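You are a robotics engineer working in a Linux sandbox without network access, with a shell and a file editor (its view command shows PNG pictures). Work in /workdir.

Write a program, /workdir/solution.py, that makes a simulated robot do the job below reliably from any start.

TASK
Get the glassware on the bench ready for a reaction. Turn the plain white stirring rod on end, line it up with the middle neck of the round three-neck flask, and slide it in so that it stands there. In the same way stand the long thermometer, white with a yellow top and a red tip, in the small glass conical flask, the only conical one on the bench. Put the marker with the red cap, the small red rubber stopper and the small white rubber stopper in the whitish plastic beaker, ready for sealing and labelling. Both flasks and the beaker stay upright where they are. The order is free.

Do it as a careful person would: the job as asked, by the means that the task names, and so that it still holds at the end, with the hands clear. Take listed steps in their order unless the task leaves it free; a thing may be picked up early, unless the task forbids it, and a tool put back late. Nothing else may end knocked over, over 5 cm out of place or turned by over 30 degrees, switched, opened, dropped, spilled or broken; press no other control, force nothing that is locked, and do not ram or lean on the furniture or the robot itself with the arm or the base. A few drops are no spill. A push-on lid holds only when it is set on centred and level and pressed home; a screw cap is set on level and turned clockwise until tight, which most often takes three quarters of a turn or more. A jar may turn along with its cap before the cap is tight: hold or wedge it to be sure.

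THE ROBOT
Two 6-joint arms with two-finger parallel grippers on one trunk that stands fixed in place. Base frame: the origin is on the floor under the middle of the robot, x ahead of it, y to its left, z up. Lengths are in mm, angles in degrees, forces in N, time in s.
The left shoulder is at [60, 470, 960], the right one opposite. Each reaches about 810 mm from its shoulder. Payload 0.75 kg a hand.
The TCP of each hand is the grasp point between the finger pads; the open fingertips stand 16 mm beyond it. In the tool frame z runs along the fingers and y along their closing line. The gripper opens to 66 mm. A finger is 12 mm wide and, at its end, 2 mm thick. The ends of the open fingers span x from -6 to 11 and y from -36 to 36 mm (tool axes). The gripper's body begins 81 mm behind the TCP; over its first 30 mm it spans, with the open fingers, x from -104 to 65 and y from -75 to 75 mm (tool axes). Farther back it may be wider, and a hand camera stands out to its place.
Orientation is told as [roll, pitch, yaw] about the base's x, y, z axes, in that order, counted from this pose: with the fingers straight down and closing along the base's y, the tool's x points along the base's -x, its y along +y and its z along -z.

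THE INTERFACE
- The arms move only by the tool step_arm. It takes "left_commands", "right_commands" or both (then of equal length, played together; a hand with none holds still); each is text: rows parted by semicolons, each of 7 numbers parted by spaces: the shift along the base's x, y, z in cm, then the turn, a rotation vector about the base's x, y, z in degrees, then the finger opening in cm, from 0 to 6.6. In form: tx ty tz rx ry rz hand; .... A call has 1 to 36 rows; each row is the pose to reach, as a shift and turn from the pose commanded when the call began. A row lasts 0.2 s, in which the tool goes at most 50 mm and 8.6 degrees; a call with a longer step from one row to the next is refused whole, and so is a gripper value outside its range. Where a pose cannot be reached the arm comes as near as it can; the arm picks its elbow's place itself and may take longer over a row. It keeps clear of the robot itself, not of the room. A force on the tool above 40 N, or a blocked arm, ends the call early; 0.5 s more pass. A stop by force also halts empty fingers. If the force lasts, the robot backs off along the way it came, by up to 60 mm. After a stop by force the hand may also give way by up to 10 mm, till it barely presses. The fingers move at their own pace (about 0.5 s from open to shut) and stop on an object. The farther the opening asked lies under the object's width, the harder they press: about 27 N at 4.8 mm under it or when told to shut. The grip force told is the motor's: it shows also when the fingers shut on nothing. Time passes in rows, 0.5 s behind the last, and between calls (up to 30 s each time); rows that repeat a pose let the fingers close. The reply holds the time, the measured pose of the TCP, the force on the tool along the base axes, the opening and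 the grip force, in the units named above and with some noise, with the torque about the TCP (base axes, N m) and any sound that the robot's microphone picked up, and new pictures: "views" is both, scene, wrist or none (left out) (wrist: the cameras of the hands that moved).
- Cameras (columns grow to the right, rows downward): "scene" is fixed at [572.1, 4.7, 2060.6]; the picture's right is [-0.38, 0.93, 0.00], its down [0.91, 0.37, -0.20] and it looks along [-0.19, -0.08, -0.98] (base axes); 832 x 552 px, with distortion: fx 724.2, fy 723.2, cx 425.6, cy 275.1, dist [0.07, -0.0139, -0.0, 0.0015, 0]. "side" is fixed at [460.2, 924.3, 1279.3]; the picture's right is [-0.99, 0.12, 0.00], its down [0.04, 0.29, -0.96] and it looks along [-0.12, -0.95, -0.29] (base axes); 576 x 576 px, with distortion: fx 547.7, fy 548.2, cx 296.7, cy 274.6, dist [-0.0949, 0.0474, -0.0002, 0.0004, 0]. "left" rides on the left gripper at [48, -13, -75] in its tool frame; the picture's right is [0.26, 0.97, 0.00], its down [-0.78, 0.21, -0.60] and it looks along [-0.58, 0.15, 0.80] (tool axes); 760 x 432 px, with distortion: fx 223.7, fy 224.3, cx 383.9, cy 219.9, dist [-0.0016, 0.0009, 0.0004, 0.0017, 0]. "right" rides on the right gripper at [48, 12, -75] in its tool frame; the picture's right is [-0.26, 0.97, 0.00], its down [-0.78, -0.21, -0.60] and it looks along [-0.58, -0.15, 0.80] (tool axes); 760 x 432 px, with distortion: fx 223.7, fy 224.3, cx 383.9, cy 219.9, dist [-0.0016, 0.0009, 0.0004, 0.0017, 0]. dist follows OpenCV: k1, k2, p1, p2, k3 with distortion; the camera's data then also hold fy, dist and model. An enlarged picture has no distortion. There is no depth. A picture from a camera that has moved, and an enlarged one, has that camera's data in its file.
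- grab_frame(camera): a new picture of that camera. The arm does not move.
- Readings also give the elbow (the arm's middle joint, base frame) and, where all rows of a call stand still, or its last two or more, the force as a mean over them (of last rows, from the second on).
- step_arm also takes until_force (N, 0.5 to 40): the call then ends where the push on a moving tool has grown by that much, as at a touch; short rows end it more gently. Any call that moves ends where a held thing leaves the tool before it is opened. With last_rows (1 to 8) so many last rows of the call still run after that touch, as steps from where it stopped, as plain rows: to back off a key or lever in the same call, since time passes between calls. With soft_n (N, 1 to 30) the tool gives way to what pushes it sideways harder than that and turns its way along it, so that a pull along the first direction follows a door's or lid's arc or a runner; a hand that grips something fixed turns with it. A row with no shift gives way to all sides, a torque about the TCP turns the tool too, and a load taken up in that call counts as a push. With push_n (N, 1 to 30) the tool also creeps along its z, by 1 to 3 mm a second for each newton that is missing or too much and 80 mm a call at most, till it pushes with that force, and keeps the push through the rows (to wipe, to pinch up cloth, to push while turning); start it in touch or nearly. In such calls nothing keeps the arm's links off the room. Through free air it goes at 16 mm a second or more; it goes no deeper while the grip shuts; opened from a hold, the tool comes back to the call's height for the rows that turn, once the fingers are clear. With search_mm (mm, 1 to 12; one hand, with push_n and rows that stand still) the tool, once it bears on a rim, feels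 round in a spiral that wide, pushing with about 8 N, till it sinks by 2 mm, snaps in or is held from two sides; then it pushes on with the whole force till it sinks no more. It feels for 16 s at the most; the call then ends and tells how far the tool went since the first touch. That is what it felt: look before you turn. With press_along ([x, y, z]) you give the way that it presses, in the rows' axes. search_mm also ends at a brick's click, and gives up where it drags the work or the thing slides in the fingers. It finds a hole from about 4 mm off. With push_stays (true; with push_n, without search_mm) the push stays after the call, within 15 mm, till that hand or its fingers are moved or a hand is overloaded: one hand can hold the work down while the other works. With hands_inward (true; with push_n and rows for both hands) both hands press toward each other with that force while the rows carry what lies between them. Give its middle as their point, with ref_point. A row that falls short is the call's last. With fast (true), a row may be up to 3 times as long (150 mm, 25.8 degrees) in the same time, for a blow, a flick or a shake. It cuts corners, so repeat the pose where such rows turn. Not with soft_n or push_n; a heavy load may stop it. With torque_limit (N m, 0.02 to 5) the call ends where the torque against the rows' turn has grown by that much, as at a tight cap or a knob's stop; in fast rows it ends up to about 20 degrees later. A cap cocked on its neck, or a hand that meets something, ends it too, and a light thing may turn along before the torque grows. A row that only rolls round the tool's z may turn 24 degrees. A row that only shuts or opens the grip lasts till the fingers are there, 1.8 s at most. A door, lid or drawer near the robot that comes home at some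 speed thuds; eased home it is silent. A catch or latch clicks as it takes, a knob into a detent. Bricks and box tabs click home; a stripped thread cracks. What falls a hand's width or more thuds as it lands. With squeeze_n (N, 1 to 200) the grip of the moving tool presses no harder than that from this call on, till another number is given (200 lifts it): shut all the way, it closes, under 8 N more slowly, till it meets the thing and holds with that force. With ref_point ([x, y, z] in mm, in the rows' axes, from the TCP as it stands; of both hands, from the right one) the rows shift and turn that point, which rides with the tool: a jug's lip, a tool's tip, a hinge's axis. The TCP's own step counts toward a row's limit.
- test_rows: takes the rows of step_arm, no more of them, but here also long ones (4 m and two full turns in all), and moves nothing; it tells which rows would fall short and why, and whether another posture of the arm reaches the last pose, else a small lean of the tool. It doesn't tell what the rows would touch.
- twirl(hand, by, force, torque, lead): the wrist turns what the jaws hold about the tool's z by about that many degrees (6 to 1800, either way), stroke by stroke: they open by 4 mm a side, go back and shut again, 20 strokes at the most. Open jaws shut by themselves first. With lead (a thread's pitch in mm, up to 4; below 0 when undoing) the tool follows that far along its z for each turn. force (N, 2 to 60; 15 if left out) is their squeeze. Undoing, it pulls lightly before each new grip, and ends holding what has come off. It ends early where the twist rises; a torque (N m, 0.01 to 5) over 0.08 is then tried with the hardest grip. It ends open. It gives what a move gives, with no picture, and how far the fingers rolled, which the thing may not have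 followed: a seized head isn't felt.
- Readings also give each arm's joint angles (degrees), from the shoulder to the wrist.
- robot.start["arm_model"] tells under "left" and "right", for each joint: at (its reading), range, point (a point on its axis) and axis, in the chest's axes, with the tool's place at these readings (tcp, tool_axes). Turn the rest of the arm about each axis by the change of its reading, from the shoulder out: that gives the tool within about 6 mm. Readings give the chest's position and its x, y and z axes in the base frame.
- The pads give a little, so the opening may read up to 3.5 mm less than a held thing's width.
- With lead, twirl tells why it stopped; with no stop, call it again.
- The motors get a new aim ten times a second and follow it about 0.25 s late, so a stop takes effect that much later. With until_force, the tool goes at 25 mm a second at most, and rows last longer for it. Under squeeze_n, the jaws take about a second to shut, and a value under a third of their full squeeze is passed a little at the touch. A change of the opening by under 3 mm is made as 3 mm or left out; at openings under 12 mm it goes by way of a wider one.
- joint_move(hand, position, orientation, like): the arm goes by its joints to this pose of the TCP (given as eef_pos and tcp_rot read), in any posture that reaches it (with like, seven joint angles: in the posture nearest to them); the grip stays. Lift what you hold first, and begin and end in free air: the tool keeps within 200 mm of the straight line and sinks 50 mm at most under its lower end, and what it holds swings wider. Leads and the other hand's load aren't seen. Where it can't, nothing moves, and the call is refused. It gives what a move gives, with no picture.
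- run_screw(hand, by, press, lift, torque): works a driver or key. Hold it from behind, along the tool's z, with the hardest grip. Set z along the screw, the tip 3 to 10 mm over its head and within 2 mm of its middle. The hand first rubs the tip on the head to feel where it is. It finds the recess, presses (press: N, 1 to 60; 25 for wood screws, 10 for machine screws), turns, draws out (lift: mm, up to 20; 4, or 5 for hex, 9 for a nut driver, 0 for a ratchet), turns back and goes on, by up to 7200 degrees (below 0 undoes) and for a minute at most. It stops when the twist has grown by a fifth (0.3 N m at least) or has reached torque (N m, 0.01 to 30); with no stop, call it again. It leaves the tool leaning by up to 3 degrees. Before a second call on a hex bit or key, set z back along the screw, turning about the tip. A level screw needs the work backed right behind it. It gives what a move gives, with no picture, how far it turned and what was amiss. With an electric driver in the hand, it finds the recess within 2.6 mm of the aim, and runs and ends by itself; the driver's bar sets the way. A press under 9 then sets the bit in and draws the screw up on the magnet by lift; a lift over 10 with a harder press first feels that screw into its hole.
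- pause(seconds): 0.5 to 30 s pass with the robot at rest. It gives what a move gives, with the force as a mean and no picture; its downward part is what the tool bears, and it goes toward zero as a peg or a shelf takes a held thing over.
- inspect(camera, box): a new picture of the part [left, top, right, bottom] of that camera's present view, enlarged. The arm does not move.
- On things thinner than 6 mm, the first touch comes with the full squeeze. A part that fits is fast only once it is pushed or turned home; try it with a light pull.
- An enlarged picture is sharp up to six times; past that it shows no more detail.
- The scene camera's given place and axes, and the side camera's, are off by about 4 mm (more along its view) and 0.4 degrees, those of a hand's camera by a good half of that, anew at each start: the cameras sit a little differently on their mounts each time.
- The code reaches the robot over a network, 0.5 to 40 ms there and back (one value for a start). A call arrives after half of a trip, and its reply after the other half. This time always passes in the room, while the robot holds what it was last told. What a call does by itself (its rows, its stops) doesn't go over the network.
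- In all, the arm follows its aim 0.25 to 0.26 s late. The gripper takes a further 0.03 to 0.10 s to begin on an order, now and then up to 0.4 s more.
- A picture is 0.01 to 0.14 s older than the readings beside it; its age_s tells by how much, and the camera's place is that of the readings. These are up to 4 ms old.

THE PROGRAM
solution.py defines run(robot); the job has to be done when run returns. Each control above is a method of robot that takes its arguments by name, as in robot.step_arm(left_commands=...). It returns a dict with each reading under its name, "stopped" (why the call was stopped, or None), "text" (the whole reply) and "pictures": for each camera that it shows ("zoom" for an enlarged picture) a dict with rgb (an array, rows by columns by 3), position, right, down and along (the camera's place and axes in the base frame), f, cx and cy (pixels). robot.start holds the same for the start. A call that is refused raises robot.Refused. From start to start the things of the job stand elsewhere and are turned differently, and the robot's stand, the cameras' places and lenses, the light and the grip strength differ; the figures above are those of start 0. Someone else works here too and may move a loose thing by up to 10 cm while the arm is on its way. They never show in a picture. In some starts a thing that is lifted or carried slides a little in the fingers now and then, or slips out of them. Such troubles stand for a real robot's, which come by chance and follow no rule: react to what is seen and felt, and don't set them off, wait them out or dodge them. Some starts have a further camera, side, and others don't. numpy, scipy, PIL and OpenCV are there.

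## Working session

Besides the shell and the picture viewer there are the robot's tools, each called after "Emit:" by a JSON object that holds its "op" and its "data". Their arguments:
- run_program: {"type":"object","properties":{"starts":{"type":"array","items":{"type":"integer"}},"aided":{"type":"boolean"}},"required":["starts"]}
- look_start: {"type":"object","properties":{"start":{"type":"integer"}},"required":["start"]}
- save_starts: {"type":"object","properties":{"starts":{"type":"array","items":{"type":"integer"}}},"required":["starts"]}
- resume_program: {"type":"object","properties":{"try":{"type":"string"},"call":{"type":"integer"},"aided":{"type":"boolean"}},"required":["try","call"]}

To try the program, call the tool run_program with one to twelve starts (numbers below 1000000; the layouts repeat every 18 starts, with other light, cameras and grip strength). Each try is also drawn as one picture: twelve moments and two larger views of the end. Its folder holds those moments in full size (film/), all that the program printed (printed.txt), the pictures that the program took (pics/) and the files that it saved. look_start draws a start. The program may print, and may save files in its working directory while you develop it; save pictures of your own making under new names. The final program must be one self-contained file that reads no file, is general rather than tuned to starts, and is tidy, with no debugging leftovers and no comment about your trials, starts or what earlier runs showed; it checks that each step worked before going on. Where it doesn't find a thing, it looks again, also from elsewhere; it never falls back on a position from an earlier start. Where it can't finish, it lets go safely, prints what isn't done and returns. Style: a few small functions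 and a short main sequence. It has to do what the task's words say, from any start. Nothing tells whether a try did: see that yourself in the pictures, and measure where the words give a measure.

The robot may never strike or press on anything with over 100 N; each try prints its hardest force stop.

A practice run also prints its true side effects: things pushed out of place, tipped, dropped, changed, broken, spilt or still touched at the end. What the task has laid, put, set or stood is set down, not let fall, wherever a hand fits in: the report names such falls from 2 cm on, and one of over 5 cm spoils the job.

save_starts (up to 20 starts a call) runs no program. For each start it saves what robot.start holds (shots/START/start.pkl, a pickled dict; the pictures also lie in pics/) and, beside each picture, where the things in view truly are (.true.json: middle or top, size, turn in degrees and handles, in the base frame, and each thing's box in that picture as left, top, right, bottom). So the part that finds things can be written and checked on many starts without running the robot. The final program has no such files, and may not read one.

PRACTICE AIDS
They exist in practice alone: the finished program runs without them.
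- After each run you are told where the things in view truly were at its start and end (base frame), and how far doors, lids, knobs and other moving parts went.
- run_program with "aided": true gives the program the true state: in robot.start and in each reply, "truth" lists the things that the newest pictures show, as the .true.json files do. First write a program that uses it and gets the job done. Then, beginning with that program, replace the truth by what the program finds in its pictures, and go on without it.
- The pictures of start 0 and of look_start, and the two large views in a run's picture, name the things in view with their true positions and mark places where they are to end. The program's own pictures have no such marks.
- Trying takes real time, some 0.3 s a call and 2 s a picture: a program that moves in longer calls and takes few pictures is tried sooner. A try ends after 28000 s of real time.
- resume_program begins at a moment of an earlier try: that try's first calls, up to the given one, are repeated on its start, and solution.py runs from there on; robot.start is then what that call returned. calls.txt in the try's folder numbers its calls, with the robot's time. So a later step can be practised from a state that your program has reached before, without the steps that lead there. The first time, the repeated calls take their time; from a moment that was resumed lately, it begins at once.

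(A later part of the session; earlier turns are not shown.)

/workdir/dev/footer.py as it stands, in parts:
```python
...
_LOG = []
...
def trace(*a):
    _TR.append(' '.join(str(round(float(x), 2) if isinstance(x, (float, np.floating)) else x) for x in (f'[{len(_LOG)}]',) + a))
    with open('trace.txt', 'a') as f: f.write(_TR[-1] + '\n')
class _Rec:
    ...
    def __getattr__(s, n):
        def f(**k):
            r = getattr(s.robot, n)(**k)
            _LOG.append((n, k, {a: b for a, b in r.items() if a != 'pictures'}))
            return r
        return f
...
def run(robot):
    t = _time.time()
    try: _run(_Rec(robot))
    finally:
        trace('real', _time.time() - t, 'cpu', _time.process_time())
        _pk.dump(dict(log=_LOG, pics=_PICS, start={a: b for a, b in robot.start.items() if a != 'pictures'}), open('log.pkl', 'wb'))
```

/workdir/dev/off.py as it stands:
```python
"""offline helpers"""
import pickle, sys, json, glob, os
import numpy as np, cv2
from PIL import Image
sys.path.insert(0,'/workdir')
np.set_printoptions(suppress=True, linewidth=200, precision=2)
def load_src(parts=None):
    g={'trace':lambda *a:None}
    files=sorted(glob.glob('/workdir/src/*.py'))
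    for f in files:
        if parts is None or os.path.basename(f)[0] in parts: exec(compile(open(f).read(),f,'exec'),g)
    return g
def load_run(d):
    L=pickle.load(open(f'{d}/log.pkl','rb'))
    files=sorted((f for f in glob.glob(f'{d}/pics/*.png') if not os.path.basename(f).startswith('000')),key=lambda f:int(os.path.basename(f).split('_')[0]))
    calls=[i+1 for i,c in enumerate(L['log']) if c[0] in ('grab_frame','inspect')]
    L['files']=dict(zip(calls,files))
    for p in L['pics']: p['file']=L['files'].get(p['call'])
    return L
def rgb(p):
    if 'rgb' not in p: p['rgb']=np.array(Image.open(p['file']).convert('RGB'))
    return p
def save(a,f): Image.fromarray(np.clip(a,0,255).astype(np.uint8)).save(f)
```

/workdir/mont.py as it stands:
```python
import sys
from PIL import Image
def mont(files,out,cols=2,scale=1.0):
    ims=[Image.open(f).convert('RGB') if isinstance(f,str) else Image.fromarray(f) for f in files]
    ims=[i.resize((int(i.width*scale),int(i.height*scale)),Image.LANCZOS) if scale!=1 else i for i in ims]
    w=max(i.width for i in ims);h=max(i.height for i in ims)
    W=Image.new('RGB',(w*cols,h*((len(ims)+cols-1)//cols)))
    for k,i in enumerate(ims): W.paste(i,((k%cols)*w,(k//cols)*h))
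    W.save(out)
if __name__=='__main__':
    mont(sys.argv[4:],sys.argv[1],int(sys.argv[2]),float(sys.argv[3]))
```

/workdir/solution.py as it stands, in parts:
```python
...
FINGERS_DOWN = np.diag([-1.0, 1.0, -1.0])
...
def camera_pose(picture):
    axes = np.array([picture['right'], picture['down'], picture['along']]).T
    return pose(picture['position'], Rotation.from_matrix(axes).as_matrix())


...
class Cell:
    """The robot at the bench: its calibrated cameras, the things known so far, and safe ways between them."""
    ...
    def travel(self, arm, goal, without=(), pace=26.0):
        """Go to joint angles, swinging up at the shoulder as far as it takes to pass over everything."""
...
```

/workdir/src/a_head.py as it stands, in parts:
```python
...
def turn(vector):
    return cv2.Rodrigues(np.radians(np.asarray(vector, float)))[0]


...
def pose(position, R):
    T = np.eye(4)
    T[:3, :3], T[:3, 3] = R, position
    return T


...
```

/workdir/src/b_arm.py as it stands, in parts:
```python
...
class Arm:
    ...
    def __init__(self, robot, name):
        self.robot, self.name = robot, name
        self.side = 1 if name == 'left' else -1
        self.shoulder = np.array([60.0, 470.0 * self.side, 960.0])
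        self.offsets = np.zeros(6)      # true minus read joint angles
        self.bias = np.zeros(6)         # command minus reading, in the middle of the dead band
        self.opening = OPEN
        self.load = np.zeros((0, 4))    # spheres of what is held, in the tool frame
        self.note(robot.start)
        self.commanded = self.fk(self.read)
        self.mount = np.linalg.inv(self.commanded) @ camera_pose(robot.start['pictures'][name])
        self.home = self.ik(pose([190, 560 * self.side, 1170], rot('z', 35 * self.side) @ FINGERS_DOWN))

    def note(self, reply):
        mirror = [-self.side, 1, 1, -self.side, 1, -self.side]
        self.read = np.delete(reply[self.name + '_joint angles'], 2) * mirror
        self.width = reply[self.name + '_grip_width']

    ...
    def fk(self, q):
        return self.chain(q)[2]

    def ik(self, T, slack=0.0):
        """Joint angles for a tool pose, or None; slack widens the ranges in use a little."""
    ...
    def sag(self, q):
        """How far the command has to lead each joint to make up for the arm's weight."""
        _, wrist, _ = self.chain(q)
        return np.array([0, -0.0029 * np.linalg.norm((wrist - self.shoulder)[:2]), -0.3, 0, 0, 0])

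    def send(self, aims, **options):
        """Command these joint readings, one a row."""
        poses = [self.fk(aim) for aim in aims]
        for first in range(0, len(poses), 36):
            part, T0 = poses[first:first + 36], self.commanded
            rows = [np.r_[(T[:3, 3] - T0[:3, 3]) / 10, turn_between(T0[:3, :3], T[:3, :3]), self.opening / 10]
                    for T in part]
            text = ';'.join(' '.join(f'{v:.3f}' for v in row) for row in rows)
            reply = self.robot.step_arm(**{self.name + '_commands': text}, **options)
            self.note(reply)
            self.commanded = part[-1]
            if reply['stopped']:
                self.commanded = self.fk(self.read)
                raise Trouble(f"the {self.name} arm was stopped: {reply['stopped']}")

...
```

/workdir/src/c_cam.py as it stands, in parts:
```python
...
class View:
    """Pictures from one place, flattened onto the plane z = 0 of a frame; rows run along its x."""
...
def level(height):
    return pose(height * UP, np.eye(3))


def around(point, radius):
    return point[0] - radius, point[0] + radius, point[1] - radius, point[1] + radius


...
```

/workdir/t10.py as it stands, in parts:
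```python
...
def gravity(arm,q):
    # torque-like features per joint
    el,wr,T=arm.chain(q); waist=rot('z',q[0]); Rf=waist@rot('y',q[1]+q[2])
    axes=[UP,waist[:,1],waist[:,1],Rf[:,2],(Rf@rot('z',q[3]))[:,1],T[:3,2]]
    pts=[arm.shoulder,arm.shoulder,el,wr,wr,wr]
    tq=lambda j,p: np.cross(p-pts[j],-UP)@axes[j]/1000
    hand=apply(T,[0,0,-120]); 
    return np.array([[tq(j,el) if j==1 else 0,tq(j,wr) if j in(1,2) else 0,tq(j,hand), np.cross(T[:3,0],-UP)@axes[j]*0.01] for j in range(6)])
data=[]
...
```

```bash
cd /workdir && cat >> t10.py <<'EOF'
EOF
sed -e '/^fit=least_squares/,$d' t10.py > t11.py && cat >> t11.py <<'EOF'
x=np.r_[-1.75,2.9,7.92,0.99,-0.69,0.04,-0.88,0.16,3.81,-0.03,-0.79,0.1,-1.86,0.02,2.75,0.03,-0.7,0,-1.73,-2.05,5.52,-0.78,-0.63,-0.01, 0,0,0,0,2.74,-3.26,4.89,-3.38,0,1.5,-0.14,1.37,0,0,4.04,-5.47,0,0,2.79,-4.45,0,0,0,0.15, 0.08,1.02,0.44,0.14,0.27,0.1]
k=2;arm,out=data[k];E=x[6*k:6*k+6]; g=x[24:48].reshape(6,4)
for i,Tl,Tm,read,moved in out:
    if not (45<i<72 or 192<i<216): continue
    f=lambda T: arm.ik(pose(T[:3,3]+E[:3],T[:3,:3]@turn(E[3:])),slack=20)
    ql,qm=f(Tl),f(Tm);s=(gravity(arm,read)*g).sum(1)
    print(i,'lead-read',ql+s-read,'moved',moved)
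print(np.round(np.sort(np.unique([o[3][0] for o in out])),2))
EOF
python3 t11.py | tail -32
```

```text
runs/005_start0 right 30 [-0.1, 0.4, -0.1] [300.7, -469.9, 1158.0] [ 300.51 -469.91 1157.8 ]
runs/005_start2 left 74 [0.0, 0.4, 0.1] [300.9, 469.7, 1191.8] [ 301.12  469.58 1191.92]
runs/005_start2 right 58 [-0.5, 0.2, 0.0] [298.0, -191.9, 1194.4] [ 298.01 -191.79 1194.55]
46 lead-read [-0.12  1.08  0.29 -0.02 -0.07  0.03] moved [ 0.   5.4  0.2 -0.1 -0.1  0. ]
47 lead-read [-0.07  0.98 -0.29  0.1   0.07 -0.02] moved [ 0.1  0.1  0.  -0.1  0.2  0.2]
48 lead-read [-0.12  0.88 -0.26 -0.    0.07  0.  ] moved [-0.1  0.5 -0.2  0.   0.1 -0.2]
49 lead-read [ 0.03  0.93 -0.33 -0.1   0.12  0.21] moved [0.  0.1 0.  0.1 0.  0. ]
50 lead-read [ 0.09  1.03 -0.31 -0.01  0.27  0.34] moved [ 0.   0.  -0.1  0.  -0.1  0. ]
51 lead-read [ 0.14  1.02  0.2  -0.01  0.17  0.37] moved [0.  0.1 0.1 0.  0.2 0.1]
52 lead-read [ 0.09  1.07 -0.33 -0.01 -0.08  0.45] moved [ 0.1  0.  -0.1  0.  -0.1  0. ]
55 lead-read [-0.06  1.11  0.46 -0.03 -0.27  0.17] moved [ 0.   2.1  3.9  0.  -5.7  0. ]
56 lead-read [-0.06  1.02 -0.4  -0.11  0.03  0.32] moved [ 0.   0.1 -0.3  0.1  0.4 -0.1]
57 lead-read [-0.06 -0.01 -0.38 -0.12 -0.32  0.22] moved [ 0.   0.  -0.1 -0.2 -0.4  0. ]
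59 lead-read [-0.06  1.01  0.48  0.03 -0.39  0.28] moved [ 0.   0.9  1.4  0.1 -1.8  0. ]
62 lead-read [-0.06 -1.07 -0.57  0.03  0.37  0.16] moved [ 0.  -3.  -4.8  0.1  7.6  0. ]
65 lead-read [ 0.04  1.02  0.15  0.05 -0.15  0.06] moved [  1.    6.9 -26.    0.    9.3   0.1]
66 lead-read [-0.04 -1.06 -0.47  0.08  0.1  -0.1 ] moved [ 0.   0.   0.   0.  -0.3  0. ]
67 lead-read [-0.04 -1.11 -0.28 -0.12  0.42 -0.19] moved [ 0.   0.  -0.3  0.2  0.1  0. ]
68 lead-read [-0.05 -1.06 -0.05 -0.13  0.55 -0.28] moved [ 0.  -0.1  0.3 -0.2  0.   0. ]
69 lead-read [-0.04 -0.02 -0.32 -0.13  0.07 -0.07] moved [ 0.   0.  -0.2  0.2  0.6 -0.3]
70 lead-read [-0.04 -0.02  0.17 -0.15 -0.2   0.3 ] moved [ 0.   0.   0.1 -0.2 -0.6  0. ]
71 lead-read [-0.04 -0.02 -0.33 -0.14  0.34  0.36] moved [ 0.   0.  -0.1  0.2  0.3  0. ]
194 lead-read [-0.01  0.97  0.13 -0.2  -0.16 -0.  ] moved [  0.4   8.6  -3.7 -10.6  -2.3  29.5]
195 lead-read [-0.06 -1.01 -0.39  0.33  0.19 -0.49] moved [-0.1 -0.1 -0.1 -0.3  0.   0.3]
196 lead-read [-0.01 -1.09 -0.47 -0.17  0.51  0.2 ] moved [-0.2  0.   0.   0.9 -0.1 -1.1]
197 lead-read [-0.07 -1.08 -0.44  0.04  0.27 -0.1 ] moved [ 0.  -0.1 -0.1  0.2  0.5 -0.1]
198 lead-read [-0.12 -0.01  0.09  0.39 -0.1  -0.58] moved [0.  0.  0.1 0.  0.  0.1]
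199 lead-read [-0.17 -0.01 -0.44  0.26 -0.11 -0.18] moved [ 0.   0.  -0.1  0.5  0.  -0.8]
206 lead-read [ 0.02  0.72  0.36 -0.08  0.12 -0.11] moved [-0.1  0.6  7.  -7.3 -1.2 10.5]
210 lead-read [-0.07  0.82  0.3  -0.3  -0.06  0.07] moved [ 0.1  2.4  6.2 -8.   0.5 11.4]
214 lead-read [-0.08  1.19  0.54  0.02  0.29 -0.11] moved [  0.    4.3   6.1 -10.8   1.8  15.2]
[-72.4 -65.  -64.9 -64.2 -64.  -63.9 -60.3 -59.9 -53.4 -53.3 -29.7 -29.6 -29.4 -29.3 -26.9 -26.8 -26.6 -26.5 -20.3 -18.6 -14.8 -10.4  -9.7  35.2  35.4  35.8  35.9  36.1]
```

```bash
cd /workdir && tail -14 runs/005_start0/trace.txt | cut -c1-200; cat runs/005_start0/printed.txt | tail -3; cat > t8.py <<'EOF'
from dev.off import *
from mont import mont
globals().update(load_src('abcdeg'))
L=load_run('runs/005_start0')
F=L['files'];cs=sorted(F)
print(L['log'][-1][2]['text'][:600])
print([t for t in L['start']['truth'] if 'rod' in t['name']])
P={p['call']:p for p in L['pics']}
sc=[c for c in P if P[c]['cam']=='scene']
scene=P[sc[-1]]['pose']
tiles=[dict(rgb(P[c]),pose=scene) for c in sc if P[c]['by'][0]=='tiles']
T={t['name']:t for t in L['start']['truth']}
outs=[]
for n,z in (('red septum',895),('conical flask',1003),('clean three-neck flask',1007)):
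    c=np.array(T[n]['centre']);V=View(tiles,level(z),around(c,66))
    im=cv2.resize(V.rgb,None,fx=2,fy=2,interpolation=cv2.INTER_CUBIC).clip(0,255).astype(np.uint8).copy()
    cv2.drawMarker(im,(220,220),(0,255,0),cv2.MARKER_CROSS,14,1)
    outs.append(im[:440,:440])
save(np.hstack(outs),'v/b.png')
mont([F[c] for c in cs[-2:]]+['v/b.png'],'v/a.png',3,0.6)
EOF
python3 t8.py; ls runs/005_start0/film
```

```text
[169] tip [-60.46 -24.65 -50.52] mid [392.41 -25.36 982.48] 32.2 {'name': 'red marker', 'centre': [435.0, -6.0, 956.0], 'size': [14.0, 118.0, 14.0], 'yaw': 120.0, 'tilt': 109, 'foot_top_z': [898.0, 10
[169] travel right 0 0 [-34.7  -33.14  98.3    0.   114.84   0.3 ]
[171] travel left 0 0 [ 34.7  -33.14  98.3    0.   114.84  -0.3 ]
[172] cost 2.69
[172] grip stirring rod left (172, 10) [ -5.99  35.53  69.04 -10.09  77.38 -77.62]
[172] travel left 0 0 [ -5.99  33.59  63.67  -9.89  84.58 -78.9 ]
[173] hover [1.31 2.7  4.33] [ 1.87 -1.24  0.61] bias [-0.42  1.03 -0.8   1.31 -0.02 -0.97]
[179] settled [-0.61 -0.46 -2.38] [0.01 0.3  0.06] bias [-0.12  1.69 -0.98 -0.44  0.45  0.01]
[182] low [-1.43  0.45 -2.55] [ 0.23  0.17 -0.1 ] bias [-0.12  1.69 -0.98 -0.44  0.45  0.01]
[185] settled [ 0.6  -0.12  0.53] [ 0.09 -0.2  -0.01] bias [-0.12  1.69 -1.29 -0.5   0.46  0.01]
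[187] down [0.31 0.2  0.23] [ 0.15 -0.43  0.08] bias [-0.12  1.69 -1.29 -0.5   0.46  0.01]
[189] shut [ 0.29 -0.14  0.29] [ 0.05 -0.42  0.1 ] bias [-0.12  1.69 -1.29 -0.5   0.46  0.01]
[189] width 6.4
[190] real 1847.03 cpu 35.25
  File "solution.py", line 180, in send
    raise Trouble(f"the {self.name} arm was stopped: {reply['stopped']}")
<run_path>.Trouble: the left arm was stopped: stopped in row 10 (left hand): the held thing left the tool; the commanded pose is now the measured one
time: 410.6
left_eef_pos: [554.3, 382.9, 941.3]
left_tcp_rot: [2.0, 11.5, 77.9]
left_wrist_force: [-16.5, 1.7, -4.8]
left_torque: [-0.04, -0.38, 0.08]
left_grip_width: 0.0
left_gripper_force: 21.0
left_joint angles: [5.6, 33.4, 0.0, 64.4, 11.3, 85.7, 82.0]
left_elbow: [274.2, 449.0, 1178.0]
right_eef_pos: [184.4, -558.4, 1173.6]
right_tcp_rot: [-0.4, -0.2, -35.3]
right_wrist_force: [-0.4, 1.5, 0.6]
right_torque: [-0.03, 0.07, -0.06]
right_grip_width: 32.2
right_gripper_force: 0.0
right_joint angles: [-34.8, -33.9, 0.0, 98.0, -0.5, 115.7, 0.2]
right_elbow: [-36.9, -402.8, 1242.1]
left joints al
[{'name': 'white stirring rod', 'centre': [541.0, 314.0, 884.0], 'size': [8.0, 205.0, 8.0], 'yaw': 164.0, 'tilt': 0, 'foot_top_z': [880.0, 888.0]}]
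00_0s.png
01_33s.png
02_60s.png
03_82s.png
04_109s.png
05_135s.png
06_172s.png
07_204s.png
08_245s.png
09_293s.png
10_367s.png
11_411s.png
```

View /workdir/v/a.png

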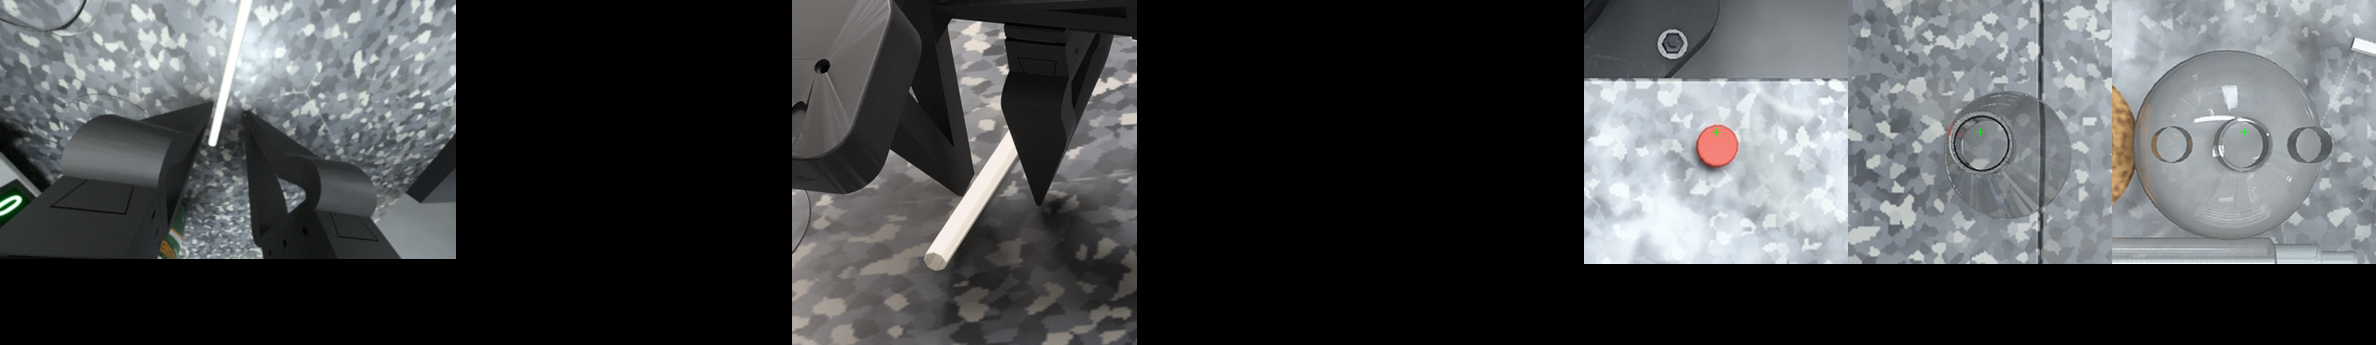

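```bash
cd /workdir
cat > build.py <<'EOF'
import sys, glob, re, ast
mode=sys.argv[1] if len(sys.argv)>1 else 'dev'
parts=sorted(glob.glob('/workdir/src/*.py'))
if mode=='probe': parts=[p for p in parts if not p.endswith('z_main.py')]+[sys.argv[2]]
text='\n\n\n'.join(open(p).read().strip('\n') for p in parts)+'\n'
if mode=='final':
    tree=ast.parse(text); lines=text.split('\n'); drop=set()
    for n in ast.walk(tree):
        if isinstance(n,ast.Expr) and isinstance(n.value,ast.Call) and getattr(n.value.func,'id','')=='trace':
            drop|=set(range(n.lineno-1,n.end_lineno))
    text='\n'.join(l for i,l in enumerate(lines) if i not in drop); ast.parse(text); assert 'trace' not in text
else: text+='\n\n'+open('/workdir/dev/footer.py').read()
open('/workdir/solution.py','w').write(text); print(mode,len(text.split('\n')),'lines')
EOF
python3 - <<'EOF'
s=open('/workdir/dev/footer.py').read()
s=s.replace("""            r = getattr(s.robot, n)(**k)
            _LOG.append((n, k, {a: b for a, b in r.items() if a != 'pictures'}))
""","""            t = _time.time()
            r = getattr(s.robot, n)(**k)
            _LOG.append((n, k, dict({a: b for a, b in r.items() if a != 'pictures'}, real=_time.time() - t, wall=t)))
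""")
open('/workdir/dev/footer.py','w').write(s)
s=open('/workdir/src/b_arm.py').read()
s=s.replace("""        self.commanded = self.fk(self.read)
        self.mount = np.linalg.inv(self.commanded) @ camera_pose(robot.start['pictures'][name])
""","""        self.commanded = self.fk(self.read)
        self.mount = np.linalg.inv(self.commanded) @ camera_pose(robot.start['pictures'][name])
""")
s=s.replace("""    def send(self, aims, **options):""","""    def anchor(self):
        \"\"\"Command the present pose outright, so that the pose which the rows start from is known.\"\"\"
        T = self.fk(self.read - self.sag(self.q) * -1)
        angles = Rotation.from_matrix(T[:3, :3] @ FINGERS_DOWN).as_euler('xyz', degrees=True)
        self.note(self.robot.joint_move(hand=self.name, position=T[:3, 3].tolist(), orientation=angles.tolist()))
        self.commanded = T

    def send(self, aims, **options):""")
open('/workdir/src/b_arm.py','w').write(s)
EOF
cat > dev/probe1.py <<'EOF'
def run(robot):
    cell=Cell(robot)
    for arm in cell.arms:
        a=arm.read; arm.anchor(); trace('anchor',arm.read-a)
        cell.travel(arm,arm.home); trace('home',arm.q-arm.home)
    cell.tiles()
    robot.grab_frame(camera='scene')
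EOF
python3 build.py probe dev/probe1.py
```

```text
probe 705 lines
```

Emit:
{"op": "run_program", "data": {"starts": [109,111,112,113,114,115,116,118,119,120], "aided": true}}

```text
start 109: the program ran to its end; ended at 12 s after 13 calls; force stops 0; side effects: none; picture: runs/006_start109/film.png
truly, at the start (base frame, mm): red septum middle [362.0, 147.0, 887.0], turned -135.0 degrees; plastic beaker middle [312.0, -55.0, 927.0], turned 23.0 degrees; white septum middle [235.0, 116.0, 887.0], turned -144.0 degrees; red marker middle [267.0, -164.0, 887.0], turned -80.0 degrees; white stirring rod middle [472.0, 375.0, 884.0], turned -179.0 degrees; clean three-neck flask middle [470.0, 190.0, 943.0], turned -90.0 degrees; lab thermometer middle [351.0, -211.0, 885.0], turned 0.0 degrees; conical flask middle [449.0, -81.0, 942.0], turned 71.0 degrees; gas ballast knob middle [435.0, -750.0, 1054.0], turned to 0.0 degrees (shut 0.0, open 180.0); sponge middle [550.0, -420.0, 896.0]; cork ring middle [470.0, 100.0, 891.0], turned -90.0 degrees; straight condenser middle [546.0, 168.0, 892.0], turned 180.0 degrees; vacuum pump middle [565.0, -774.0, 997.0], turned -90.0 degrees; sample drawer middle [406.0, -440.0, 734.0], slid to 0.0 (shut 0.0, open 360.0)
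truly, at the end (base frame, mm): red septum middle [362.0, 147.0, 887.0], turned -135.0 degrees; plastic beaker middle [312.0, -55.0, 927.0], turned 23.0 degrees; white septum middle [235.0, 116.0, 887.0], turned -144.0 degrees; red marker middle [267.0, -164.0, 887.0], turned -80.0 degrees; white stirring rod middle [472.0, 375.0, 884.0], turned -179.0 degrees; clean three-neck flask middle [470.0, 190.0, 943.0], turned -90.0 degrees; lab thermometer middle [351.0, -211.0, 885.0], turned 0.0 degrees; conical flask middle [449.0, -81.0, 942.0], turned 71.0 degrees; gas ballast knob middle [435.0, -750.0, 1054.0], turned to 0.0 degrees (shut 0.0, open 180.0); bench cleaner bottle trigger middle [540.0, 601.0, 1060.0], turned to -0.0 degrees (shut 0.0, open 20.0); braided steel hose middle [291.0, -909.0, 1011.0]; bench cleaner bottle middle [540.0, 570.0, 992.0], turned -90.0 degrees; vacuum pump switch middle [565.0, -704.0, 1010.0], turned to 8.0 degrees (shut -8.0, open 8.0)
truly, parts that move: gas ballast knob turns from 0 (shut) to 180 (open) degrees: 0 at the start, 0 to 0 on the way, 0 at the end; sample drawer slides from 0 (shut) to 360 (open) mm: 0 at the start, 0 to 0 on the way, 0 at the end; bench cleaner bottle trigger turns from 0 (shut) to 20 (open) degrees: -0 at the start, -0 to -0 on the way, -0 at the end; vacuum pump switch turns from -8 (shut) to 8 (open) degrees: 8 at the start, 8 to 8 on the way, 8 at the end

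start 111: the program ran to its end; ended at 12 s after 10 calls; force stops 0; side effects: none; picture: runs/006_start111/film.png
truly, at the start (base frame, mm): red septum middle [339.0, 206.0, 887.0], turned -51.0 degrees; plastic beaker middle [269.0, 143.0, 927.0], turned -73.0 degrees; white septum middle [355.0, 103.0, 887.0], turned 111.0 degrees; red marker middle [278.0, -103.0, 887.0], turned 110.0 degrees; white stirring rod middle [364.0, 285.0, 884.0], turned -82.0 degrees; clean three-neck flask middle [470.0, 190.0, 943.0], turned -90.0 degrees; lab thermometer middle [362.0, -301.0, 885.0], turned 1.0 degrees; conical flask middle [459.0, -40.0, 942.0], turned -80.0 degrees; gas ballast knob middle [435.0, -750.0, 1054.0], turned to 0.0 degrees (shut 0.0, open 180.0); sponge middle [550.0, -420.0, 896.0]; cork ring middle [470.0, 100.0, 891.0], turned -90.0 degrees; vacuum pump switch middle [565.0, -704.0, 1010.0], turned to 8.0 degrees (shut -8.0, open 8.0); straight condenser middle [546.0, 168.0, 892.0], turned 180.0 degrees; vacuum pump middle [565.0, -774.0, 997.0], turned -90.0 degrees; sample drawer middle [406.0, -440.0, 734.0], slid to 0.0 (shut 0.0, open 360.0); test tube middle [643.0, 168.0, 959.0], turned 107.0 degrees
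truly, at the end (base frame, mm): red septum middle [339.0, 206.0, 887.0], turned -51.0 degrees; plastic beaker middle [269.0, 143.0, 927.0], turned -73.0 degrees; white septum middle [355.0, 103.0, 887.0], turned 111.0 degrees; red marker middle [278.0, -103.0, 887.0], turned 110.0 degrees; white stirring rod middle [364.0, 285.0, 884.0], turned -82.0 degrees; clean three-neck flask middle [470.0, 190.0, 943.0], turned -90.0 degrees; lab thermometer middle [362.0, -301.0, 885.0], turned 1.0 degrees; conical flask middle [459.0, -40.0, 942.0], turned -80.0 degrees; gas ballast knob middle [435.0, -750.0, 1054.0], turned to 0.0 degrees (shut 0.0, open 180.0); bench cleaner bottle trigger middle [540.0, 601.0, 1060.0], turned to -0.0 degrees (shut 0.0, open 20.0); braided steel hose middle [291.0, -909.0, 1011.0]; bench cleaner bottle middle [540.0, 570.0, 992.0], turned -90.0 degrees; vacuum pump switch middle [565.0, -704.0, 1010.0], turned to 8.0 degrees (shut -8.0, open 8.0)
truly, parts that move: gas ballast knob turns from 0 (shut) to 180 (open) degrees: 0 at the start, 0 to 0 on the way, 0 at the end; vacuum pump switch turns from -8 (shut) to 8 (open) degrees: 8 at the start, 8 to 8 on the way, 8 at the end; sample drawer slides from 0 (shut) to 360 (open) mm: 0 at the start, 0 to 0 on the way, 0 at the end; bench cleaner bottle trigger turns from 0 (shut) to 20 (open) degrees: -0 at the start, -0 to -0 on the way, -0 at the end

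start 112: the program ran to its end; ended at 13 s after 12 calls; force stops 0; side effects: none; picture: runs/006_start112/film.png
truly, at the start (base frame, mm): red septum middle [446.0, 107.0, 887.0], turned -108.0 degrees; plastic beaker middle [344.0, -25.0, 927.0], turned -89.0 degrees; white septum middle [430.0, -2.0, 887.0], turned -81.0 degrees; red marker middle [336.0, -190.0, 887.0], turned 10.0 degrees; white stirring rod middle [491.0, 193.0, 884.0], turned -179.0 degrees; clean three-neck flask middle [570.0, 140.0, 943.0], turned -90.0 degrees; lab thermometer middle [463.0, -315.0, 885.0], turned -89.0 degrees; conical flask middle [518.0, -59.0, 942.0], turned 37.0 degrees; bench cleaner bottle trigger middle [640.0, 551.0, 1060.0], turned to -0.0 degrees (shut 0.0, open 20.0); bench cleaner bottle middle [640.0, 520.0, 992.0], turned -90.0 degrees
truly, at the end (base frame, mm): red septum middle [446.0, 107.0, 887.0], turned -108.0 degrees; plastic beaker middle [344.0, -25.0, 927.0], turned -89.0 degrees; white septum middle [430.0, -2.0, 887.0], turned -81.0 degrees; red marker middle [336.0, -190.0, 887.0], turned 10.0 degrees; white stirring rod middle [491.0, 193.0, 884.0], turned -179.0 degrees; clean three-neck flask middle [570.0, 140.0, 943.0], turned -90.0 degrees; lab thermometer middle [463.0, -315.0, 885.0], turned -89.0 degrees; conical flask middle [518.0, -59.0, 942.0], turned 37.0 degrees; gas ballast knob middle [535.0, -800.0, 1054.0], turned to 0.0 degrees (shut 0.0, open 180.0)
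truly, parts that move: bench cleaner bottle trigger turns from 0 (shut) to 20 (open) degrees: -0 at the start, -0 to -0 on the way, -0 at the end; gas ballast knob turns from 0 (shut) to 180 (open) degrees: 0 at the start, 0 to 0 on the way, 0 at the end

start 113: the program ran to its end; ended at 9 s after 13 calls; force stops 0; side effects: none; picture: runs/006_start113/film.png
truly, at the start (base frame, mm): red septum middle [333.0, 53.0, 887.0], turned 61.0 degrees; plastic beaker middle [401.0, 40.0, 927.0], turned -178.0 degrees; white septum middle [352.0, 138.0, 887.0], turned 98.0 degrees; red marker middle [367.0, -35.0, 887.0], turned 83.0 degrees; white stirring rod middle [404.0, 286.0, 884.0], turned -165.0 degrees; clean three-neck flask middle [520.0, 190.0, 943.0], turned -90.0 degrees; lab thermometer middle [389.0, -228.0, 885.0], turned 101.0 degrees; conical flask middle [481.0, -185.0, 942.0], turned 156.0 degrees; bench cleaner bottle trigger middle [590.0, 601.0, 1060.0], turned to -0.0 degrees (shut 0.0, open 20.0); gas ballast knob middle [485.0, -750.0, 1054.0], turned to 0.0 degrees (shut 0.0, open 180.0); bench cleaner bottle middle [590.0, 570.0, 992.0], turned -90.0 degrees; sponge middle [600.0, -420.0, 896.0]; watch glass middle [600.0, 450.0, 885.0], turned -90.0 degrees; vacuum pump switch middle [615.0, -704.0, 1010.0], turned to 8.0 degrees (shut -8.0, open 8.0); petri dish middle [610.0, 330.0, 887.0], turned -90.0 degrees
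truly, at the end (base frame, mm): red septum middle [333.0, 53.0, 887.0], turned 61.0 degrees; plastic beaker middle [401.0, 40.0, 927.0], turned -178.0 degrees; white septum middle [352.0, 138.0, 887.0], turned 98.0 degrees; red marker middle [367.0, -35.0, 887.0], turned 83.0 degrees; white stirring rod middle [404.0, 286.0, 884.0], turned -165.0 degrees; clean three-neck flask middle [520.0, 190.0, 943.0], turned -90.0 degrees; lab thermometer middle [389.0, -228.0, 885.0], turned 101.0 degrees; conical flask middle [481.0, -185.0, 942.0], turned 156.0 degrees; gas ballast knob middle [485.0, -750.0, 1054.0], turned to 0.0 degrees (shut 0.0, open 180.0); braided steel hose middle [341.0, -909.0, 1011.0]; bench cleaner bottle trigger middle [590.0, 601.0, 1060.0], turned to -0.0 degrees (shut 0.0, open 20.0); bench cleaner bottle middle [590.0, 570.0, 992.0], turned -90.0 degrees
truly, parts that move: bench cleaner bottle trigger turns from 0 (shut) to 20 (open) degrees: -0 at the start, -0 to -0 on the way, -0 at the end; gas ballast knob turns from 0 (shut) to 180 (open) degrees: 0 at the start, 0 to 0 on the way, 0 at the end; vacuum pump switch turns from -8 (shut) to 8 (open) degrees: 8 at the start, 8 to 8 on the way, 8 at the end

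start 114: the program ran to its end; ended at 9 s after 13 calls; force stops 0; side effects: none; picture: runs/006_start114/film.png
truly, at the start (base frame, mm): red septum middle [476.0, -10.0, 887.0], turned 156.0 degrees; plastic beaker middle [405.0, 108.0, 927.0], turned -157.0 degrees; white septum middle [362.0, 206.0, 887.0], turned 81.0 degrees; red marker middle [392.0, -59.0, 887.0], turned -168.0 degrees; white stirring rod middle [420.0, 375.0, 884.0], turned 175.0 degrees; clean three-neck flask middle [570.0, 190.0, 943.0], turned -90.0 degrees; lab thermometer middle [430.0, -288.0, 885.0], turned 145.0 degrees; conical flask middle [492.0, -127.0, 942.0], turned -31.0 degrees; bench cleaner bottle trigger middle [640.0, 601.0, 1060.0], turned to -0.0 degrees (shut 0.0, open 20.0); gas ballast knob middle [535.0, -750.0, 1054.0], turned to 0.0 degrees (shut 0.0, open 180.0); bench cleaner bottle middle [640.0, 570.0, 992.0], turned -90.0 degrees; sponge middle [650.0, -420.0, 896.0]; watch glass middle [650.0, 450.0, 885.0], turned -90.0 degrees
truly, at the end (base frame, mm): red septum middle [476.0, -10.0, 887.0], turned 156.0 degrees; plastic beaker middle [405.0, 108.0, 927.0], turned -157.0 degrees; white septum middle [362.0, 206.0, 887.0], turned 81.0 degrees; red marker middle [392.0, -59.0, 887.0], turned -168.0 degrees; white stirring rod middle [420.0, 375.0, 884.0], turned 175.0 degrees; clean three-neck flask middle [570.0, 190.0, 943.0], turned -90.0 degrees; lab thermometer middle [430.0, -288.0, 885.0], turned 145.0 degrees; conical flask middle [492.0, -127.0, 942.0], turned -31.0 degrees; gas ballast knob middle [535.0, -750.0, 1054.0], turned to 0.0 degrees (shut 0.0, open 180.0); braided steel hose middle [391.0, -909.0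, 1011.0]
truly, parts that move: bench cleaner bottle trigger turns from 0 (shut) to 20 (open) degrees: -0 at the start, -0 to -0 on the way, -0 at the end; gas ballast knob turns from 0 (shut) to 180 (open) degrees: 0 at the start, 0 to 0 on the way, 0 at the end

start 115: the program ran to its end; ended at 12 s after 9 calls; force stops 0; side effects: none; picture: runs/006_start115/film.png
truly, at the start (base frame, mm): red septum middle [350.0, 103.0, 887.0], turned 46.0 degrees; plastic beaker middle [456.0, 17.0, 927.0], turned -25.0 degrees; white septum middle [479.0, 146.0, 887.0], turned -150.0 degrees; red marker middle [372.0, -6.0, 887.0], turned -13.0 degrees; white stirring rod middle [496.0, 270.0, 884.0], turned 97.0 degrees; clean three-neck flask middle [570.0, 190.0, 943.0], turned -90.0 degrees; lab thermometer middle [424.0, -312.0, 885.0], turned -74.0 degrees; conical flask middle [540.0, -143.0, 942.0], turned 92.0 degrees; gas ballast knob middle [535.0, -750.0, 1054.0], turned to 0.0 degrees (shut 0.0, open 180.0); sponge middle [650.0, -420.0, 896.0]; cork ring middle [570.0, 100.0, 891.0], turned -90.0 degrees
truly, at the end (base frame, mm): red septum middle [350.0, 103.0, 887.0], turned 46.0 degrees; plastic beaker middle [456.0, 17.0, 927.0], turned -25.0 degrees; white septum middle [479.0, 146.0, 887.0], turned -150.0 degrees; red marker middle [372.0, -6.0, 887.0], turned -13.0 degrees; white stirring rod middle [496.0, 270.0, 884.0], turned 97.0 degrees; clean three-neck flask middle [570.0, 190.0, 943.0], turned -90.0 degrees; lab thermometer middle [424.0, -312.0, 885.0], turned -74.0 degrees; conical flask middle [540.0, -143.0, 942.0], turned 92.0 degrees; gas ballast knob middle [535.0, -750.0, 1054.0], turned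 to 0.0 degrees (shut 0.0, open 180.0); braided steel hose middle [391.0, -909.0, 1011.0]
truly, parts that move: gas ballast knob turns from 0 (shut) to 180 (open) degrees: 0 at the start, 0 to 0 on the way, 0 at the end

start 116: the program ran to its end; ended at 9 s after 13 calls; force stops 0; side effects: none; picture: runs/006_start116/film.png
truly, at the start (base frame, mm): red septum middle [446.0, 33.0, 887.0], turned -156.0 degrees; plastic beaker middle [418.0, -38.0, 927.0], turned -24.0 degrees; white septum middle [374.0, 90.0, 887.0], turned -124.0 degrees; red marker middle [435.0, -171.0, 887.0], turned -64.0 degrees; white stirring rod middle [560.0, 252.0, 884.0], turned -16.0 degrees; clean three-neck flask middle [570.0, 90.0, 943.0], turned -90.0 degrees; lab thermometer middle [453.0, -291.0, 885.0], turned -176.0 degrees; conical flask middle [554.0, -103.0, 942.0], turned 180.0 degrees; bench cleaner bottle trigger middle [640.0, 501.0, 1060.0], turned to -0.0 degrees (shut 0.0, open 20.0); bench cleaner bottle middle [640.0, 470.0, 992.0], turned -90.0 degrees; sponge middle [650.0, -520.0, 896.0]
truly, at the end (base frame, mm): red septum middle [446.0, 33.0, 887.0], turned -156.0 degrees; plastic beaker middle [418.0, -38.0, 927.0], turned -24.0 degrees; white septum middle [374.0, 90.0, 887.0], turned -124.0 degrees; red marker middle [435.0, -171.0, 887.0], turned -64.0 degrees; white stirring rod middle [560.0, 252.0, 884.0], turned -16.0 degrees; clean three-neck flask middle [570.0, 90.0, 943.0], turned -90.0 degrees; lab thermometer middle [453.0, -291.0, 885.0], turned -176.0 degrees; conical flask middle [554.0, -103.0, 942.0], turned 180.0 degrees
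truly, parts that move: bench cleaner bottle trigger turns from 0 (shut) to 20 (open) degrees: -0 at the start, -0 to -0 on the way, -0 at the end

start 118: the program ran to its end; ended at 12 s after 16 calls; force stops 0; side effects: none; picture: runs/006_start118/film.png
truly, at the start (base frame, mm): red septum middle [468.0, 51.0, 887.0], turned -135.0 degrees; plastic beaker middle [379.0, -87.0, 927.0], turned 137.0 degrees; white septum middle [343.0, 66.0, 887.0], turned -16.0 degrees; red marker middle [444.0, -216.0, 887.0], turned -84.0 degrees; white stirring rod middle [384.0, 191.0, 884.0], turned -16.0 degrees; clean three-neck flask middle [570.0, 140.0, 943.0], turned -90.0 degrees; lab thermometer middle [429.0, -367.0, 885.0], turned -26.0 degrees; conical flask middle [527.0, -52.0, 942.0], turned 177.0 degrees; bench cleaner bottle trigger middle [640.0, 551.0, 1060.0], turned to -0.0 degrees (shut 0.0, open 20.0); bench cleaner bottle middle [640.0, 520.0, 992.0], turned -90.0 degrees
truly, at the end (base frame, mm): red septum middle [468.0, 51.0, 887.0], turned -135.0 degrees; plastic beaker middle [379.0, -87.0, 927.0], turned 137.0 degrees; white septum middle [343.0, 66.0, 887.0], turned -16.0 degrees; red marker middle [444.0, -216.0, 887.0], turned -84.0 degrees; white stirring rod middle [384.0, 191.0, 884.0], turned -16.0 degrees; clean three-neck flask middle [570.0, 140.0, 943.0], turned -90.0 degrees; lab thermometer middle [429.0, -367.0, 885.0], turned -26.0 degrees; conical flask middle [527.0, -52.0, 942.0], turned 177.0 degrees; gas ballast knob middle [535.0, -800.0, 1054.0], turned to 0.0 degrees (shut 0.0, open 180.0)
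truly, parts that move: bench cleaner bottle trigger turns from 0 (shut) to 20 (open) degrees: -0 at the start, -0 to -0 on the way, -0 at the end; gas ballast knob turns from 0 (shut) to 180 (open) degrees: 0 at the start, 0 to 0 on the way, 0 at the end

start 119: the program ran to its end; ended at 9 s after 13 calls; force stops 0; side effects: none; picture: runs/006_start119/film.png
truly, at the start (base frame, mm): red septum middle [392.0, 80.0, 887.0], turned 30.0 degrees; plastic beaker middle [349.0, -27.0, 927.0], turned 30.0 degrees; white septum middle [275.0, 29.0, 887.0], turned -1.0 degrees; red marker middle [277.0, -185.0, 887.0], turned 74.0 degrees; white stirring rod middle [293.0, 200.0, 884.0], turned 40.0 degrees; clean three-neck flask middle [470.0, 90.0, 943.0], turned -90.0 degrees; lab thermometer middle [487.0, -263.0, 885.0], turned -93.0 degrees; conical flask middle [399.0, -193.0, 942.0], turned -134.0 degrees; bench cleaner bottle trigger middle [540.0, 501.0, 1060.0], turned to -0.0 degrees (shut 0.0, open 20.0); bench cleaner bottle middle [540.0, 470.0, 992.0], turned -90.0 degrees; sponge middle [550.0, -520.0, 896.0]; watch glass middle [550.0, 350.0, 885.0], turned -90.0 degrees; lab beaker middle [570.0, -280.0, 918.0], turned -50.0 degrees; gas ballast knob middle [435.0, -850.0, 1054.0], turned to 0.0 degrees (shut 0.0, open 180.0); lab balance tare button middle [621.0, 640.0, 941.0], slid to -0.0 (shut 0.0, open 2.0); measuring cylinder middle [700.0, -460.0, 1005.0], turned -90.0 degrees
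truly, at the end (base frame, mm): red septum middle [392.0, 80.0, 887.0], turned 30.0 degrees; plastic beaker middle [349.0, -27.0, 927.0], turned 30.0 degrees; white septum middle [275.0, 29.0, 887.0], turned -1.0 degrees; red marker middle [277.0, -185.0, 887.0], turned 74.0 degrees; white stirring rod middle [293.0, 200.0, 884.0], turned 40.0 degrees; clean three-neck flask middle [470.0, 90.0, 943.0], turned -90.0 degrees; lab thermometer middle [487.0, -263.0, 885.0], turned -93.0 degrees; conical flask middle [399.0, -193.0, 942.0], turned -134.0 degrees; bench cleaner bottle trigger middle [540.0, 501.0, 1060.0], turned to -0.0 degrees (shut 0.0, open 20.0); gas ballast knob middle [435.0, -850.0, 1054.0], turned to 0.0 degrees (shut 0.0, open 180.0); bench cleaner bottle middle [540.0, 470.0, 992.0], turned -90.0 degrees
truly, parts that move: bench cleaner bottle trigger turns from 0 (shut) to 20 (open) degrees: -0 at the start, -0 to -0 on the way, -0 at the end; gas ballast knob turns from 0 (shut) to 180 (open) degrees: 0 at the start, 0 to 0 on the way, 0 at the end; lab balance tare button slides from 0 (shut) to 2 (open) mm: -0 at the start, -0 to -0 on the way, -0 at the end; sample drawer slides from 0 (shut) to 360 (open) mm: 0 at the start, 0 to 0 on the way, 0 at the end; vacuum pump switch turns from -8 (shut) to 8 (open) degrees: 8 at the start, 8 to 8 on the way, 8 at the end

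start 120: the program ran to its end; ended at 13 s after 15 calls; force stops 0; side effects: none; picture: runs/006_start120/film.png
truly, at the start (base frame, mm): red septum middle [488.0, 137.0, 887.0], turned 85.0 degrees; plastic beaker middle [430.0, 22.0, 927.0], turned 88.0 degrees; white septum middle [400.0, 229.0, 887.0], turned 85.0 degrees; red marker middle [368.0, -165.0, 887.0], turned 154.0 degrees; white stirring rod middle [510.0, 352.0, 884.0], turned -152.0 degrees; clean three-neck flask middle [570.0, 190.0, 943.0], turned -90.0 degrees; lab thermometer middle [477.0, -333.0, 885.0], turned 95.0 degrees; conical flask middle [478.0, -114.0, 942.0], turned 20.0 degrees; gas ballast knob middle [535.0, -750.0, 1054.0], turned to 0.0 degrees (shut 0.0, open 180.0); cork ring middle [570.0, 100.0, 891.0], turned -90.0 degrees; sponge middle [650.0, -420.0, 896.0]
truly, at the end (base frame, mm): red septum middle [488.0, 137.0, 887.0], turned 85.0 degrees; plastic beaker middle [430.0, 22.0, 927.0], turned 88.0 degrees; white septum middle [400.0, 229.0, 887.0], turned 85.0 degrees; red marker middle [368.0, -165.0, 887.0], turned 154.0 degrees; white stirring rod middle [510.0, 352.0, 884.0], turned -152.0 degrees; clean three-neck flask middle [570.0, 190.0, 943.0], turned -90.0 degrees; lab thermometer middle [477.0, -333.0, 885.0], turned 95.0 degrees; conical flask middle [478.0, -114.0, 942.0], turned 20.0 degrees; gas ballast knob middle [535.0, -750.0, 1054.0], turned to 0.0 degrees (shut 0.0, open 180.0); braided steel hose middle [391.0, -909.0, 1011.0]
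truly, parts that move: gas ballast knob turns from 0 (shut) to 180 (open) degrees: 0 at the start, 0 to 0 on the way, 0 at the end
```

```bash
cd /workdir; cat > t8.py <<'EOF'
from dev.off import *
t0=None
for d in sorted(glob.glob('runs/006*')):
    L=load_run(d); w=[c[2]['wall'] for c in L['log']]; t0=t0 or w[0]
    print(d[5:],round(w[0]-t0),round(w[-1]-t0),[(c[0][:4],round(c[2]['real'],1)) for c in L['log'][:7]])
print(open(d+'/trace.txt').read())
print(L['log'][0][2]['text'][:300],L['log'][0][1],L['start']['left_eef_pos'],L['start']['left_tcp_rot'])
EOF
python3 t8.py; grep -h home runs/006*/trace.txt
```

```text
006_start109 0 89 [('join', 3.7), ('step', 45.6), ('join', 6.0), ('step', 23.9), ('insp', 1.0), ('insp', 1.1), ('insp', 0.9)]
006_start111 0 89 [('join', 4.4), ('step', 45.9), ('join', 5.6), ('step', 25.1), ('insp', 1.4), ('insp', 1.7), ('insp', 1.6)]
006_start112 0 86 [('join', 5.5), ('step', 20.3), ('join', 5.2), ('step', 43.7), ('insp', 1.9), ('insp', 1.5), ('insp', 1.4)]
006_start113 40 102 [('join', 6.4), ('step', 21.0), ('join', 3.0), ('step', 21.7), ('insp', 1.3), ('insp', 1.3), ('insp', 1.2)]
006_start114 29 97 [('join', 5.7), ('step', 23.2), ('join', 4.9), ('step', 21.9), ('insp', 2.1), ('insp', 1.5), ('insp', 1.4)]
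006_start115 0 81 [('join', 5.1), ('step', 40.9), ('join', 6.4), ('step', 22.6), ('insp', 1.6), ('insp', 1.6), ('insp', 1.3)]
006_start116 79 137 [('join', 5.6), ('step', 23.6), ('join', 4.8), ('step', 15.4), ('insp', 1.3), ('insp', 1.0), ('insp', 1.1)]
006_start118 42 128 [('join', 6.9), ('step', 23.2), ('join', 3.9), ('step', 41.8), ('insp', 1.3), ('insp', 0.8), ('insp', 0.8)]
006_start119 70 134 [('join', 5.7), ('step', 23.2), ('join', 4.6), ('step', 20.0), ('insp', 1.5), ('insp', 1.0), ('insp', 1.4)]
006_start120 39 122 [('join', 5.5), ('step', 41.5), ('join', 4.3), ('step', 20.2), ('insp', 1.1), ('insp', 1.2), ('insp', 1.2)]
[1] anchor [ 0.   0.   0.1 -0.2 -0.1  0. ]
[1] travel left 0 0 [ 34.7  -33.14  98.3    0.   114.84  -0.3 ]
[2] home [-0.6  -0.36  0.2   0.1  -0.14 -0.5 ]
[3] anchor [ 0.   0.  -0.1  0.   0.   0. ]
[3] travel right 0 0 [-34.7  -33.14  98.3    0.   114.84   0.3 ]
[4] home [ 0.7  -0.56  0.4  -0.1   0.06  0.5 ]
[15] real 84.0 cpu 1.2

time: 0.8
left_eef_pos: [262.3, 124.8, 1194.0]
left_tcp_rot: [0.4, 0.3, -0.1]
left_wrist_force: [7.5, -13.0, 12.7]
left_torque: [0.37, 0.14, 0.05]
left_grip_width: 66.0
left_gripper_force: 0.0
left_joint angles: [59.6, 19.2, 0.0, 36.4, 0.2, 125.0, 59.5]
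left_elbow: [138.2, 337.1, 1224.0]
right_eef_p {'hand': 'left', 'position': [260.0546399618742, 129.01512154011536, 1203.232270977506], 'orientation': [-0.746378956850556, -0.4396297425517297, -0.09713646762832646]} [262.4, 125.1, 1194.0] [0.5, 0.3, 0.0]
[2] home [ 0.1  -0.56  0.2   0.1   0.06  0.1 ]
[4] home [-0.2  -0.66  0.4   0.   -0.04 -0.  ]
[2] home [ 0.   -0.66  0.2   0.   -0.04  0.1 ]
[4] home [ 0.3  -0.56  0.   -0.1   0.36  0.1 ]
[2] home [-0.2  -0.56  0.    0.2   0.06 -0.1 ]
[4] home [ 0.3  -0.66 -0.1  -0.1   0.16 -0.  ]
[2] home [-0.1  -0.56  0.1   0.2   0.06 -0.2 ]
[4] home [ 0.5  -0.46  0.    0.    0.46  0.4 ]
[2] home [-0.3  -0.66  0.3  -0.1   0.06 -0.1 ]
[4] home [-0.   -0.56  0.    0.    0.16 -0.1 ]
[2] home [ 0.1  -0.66  0.5  -0.1  -0.24  0.1 ]
[4] home [-0.   -0.76  0.5  -0.1   0.16  0.1 ]
[2] home [-0.2  -0.56  0.6  -0.1  -0.14 -0.3 ]
[4] home [-0.4  -0.86  0.3   0.    0.16 -0.2 ]
[2] home [-0.2  -0.36 -0.1   0.1   0.06  0.1 ]
[4] home [ 0.6  -0.56  0.2  -0.1  -0.04  0.3 ]
[2] home [ 0.   -0.46  0.1   0.    0.26  0.  ]
[4] home [-0.1  -0.66  0.2   0.    0.16  0.1 ]
[2] home [-0.6  -0.36  0.2   0.1  -0.14 -0.5 ]
[4] home [ 0.7  -0.56  0.4  -0.1   0.06  0.5 ]
```

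```bash
cd /workdir
cat >> dev/off.py <<'EOF'
def tiles_of(L):
    ts=[rgb(p) for p in L['pics'] if p['cam']=='scene' and p['by'][0]=='tiles']
    first=[t for i,t in enumerate(ts) if t['call']-ts[0]['call']==i]
    return first
NAMES={'plastic beaker':'BEAKER','clean three-neck flask':'ROUND_FLASK','conical flask':'CONICAL_FLASK','red septum':'RED_STOPPER','white septum':'WHITE_STOPPER','red marker':'MARKER','white stirring rod':'ROD','lab thermometer':'THERMOMETER'}
def truth_places(g,truth):
    out={}
    for t in truth:
        if t['name'] not in NAMES: continue
        k=g[NAMES[t['name']]]; c=np.array(t['centre'])
        if isinstance(k,g['Stick']):
            d=g['rot']('z',t['yaw'])@([-1,0,0] if k is g['THERMOMETER'] else [0,1,0]); c[2]=880+k.radius+(k is g['THERMOMETER'])
            out[k]=np.array([c+d*k.length/2,c-d*k.length/2])
        else: out[k]=np.r_[c[:2],880+k.height]
    return out
EOF
cat > t8.py <<'EOF'
from dev.off import *
globals().update(load_src('abcdeg'))
ims=[]
for s in (109,113,116,118):
    L=load_run(f'runs/006_start{s}'); ts=tiles_of(L); print(s,len(ts),ts[0]['pose'][:3,3])
    V=View(ts,level(885),(200,680,-540,520)); ims.append(cv2.resize(V.rgb,None,fx=0.5,fy=0.5,interpolation=cv2.INTER_AREA))
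save(np.vstack([np.hstack(ims[:2]),np.hstack(ims[2:])]),'v/a.png')
EOF
python3 t8.py
```

```text
109 8 [ 404.3  -93.1 2104.6]
113 8 [ 561.  -237.4 1971. ]
116 8 [ 466.4  -74.3 2034.9]
118 11 [ 635.3  163.4 2053.5]
```

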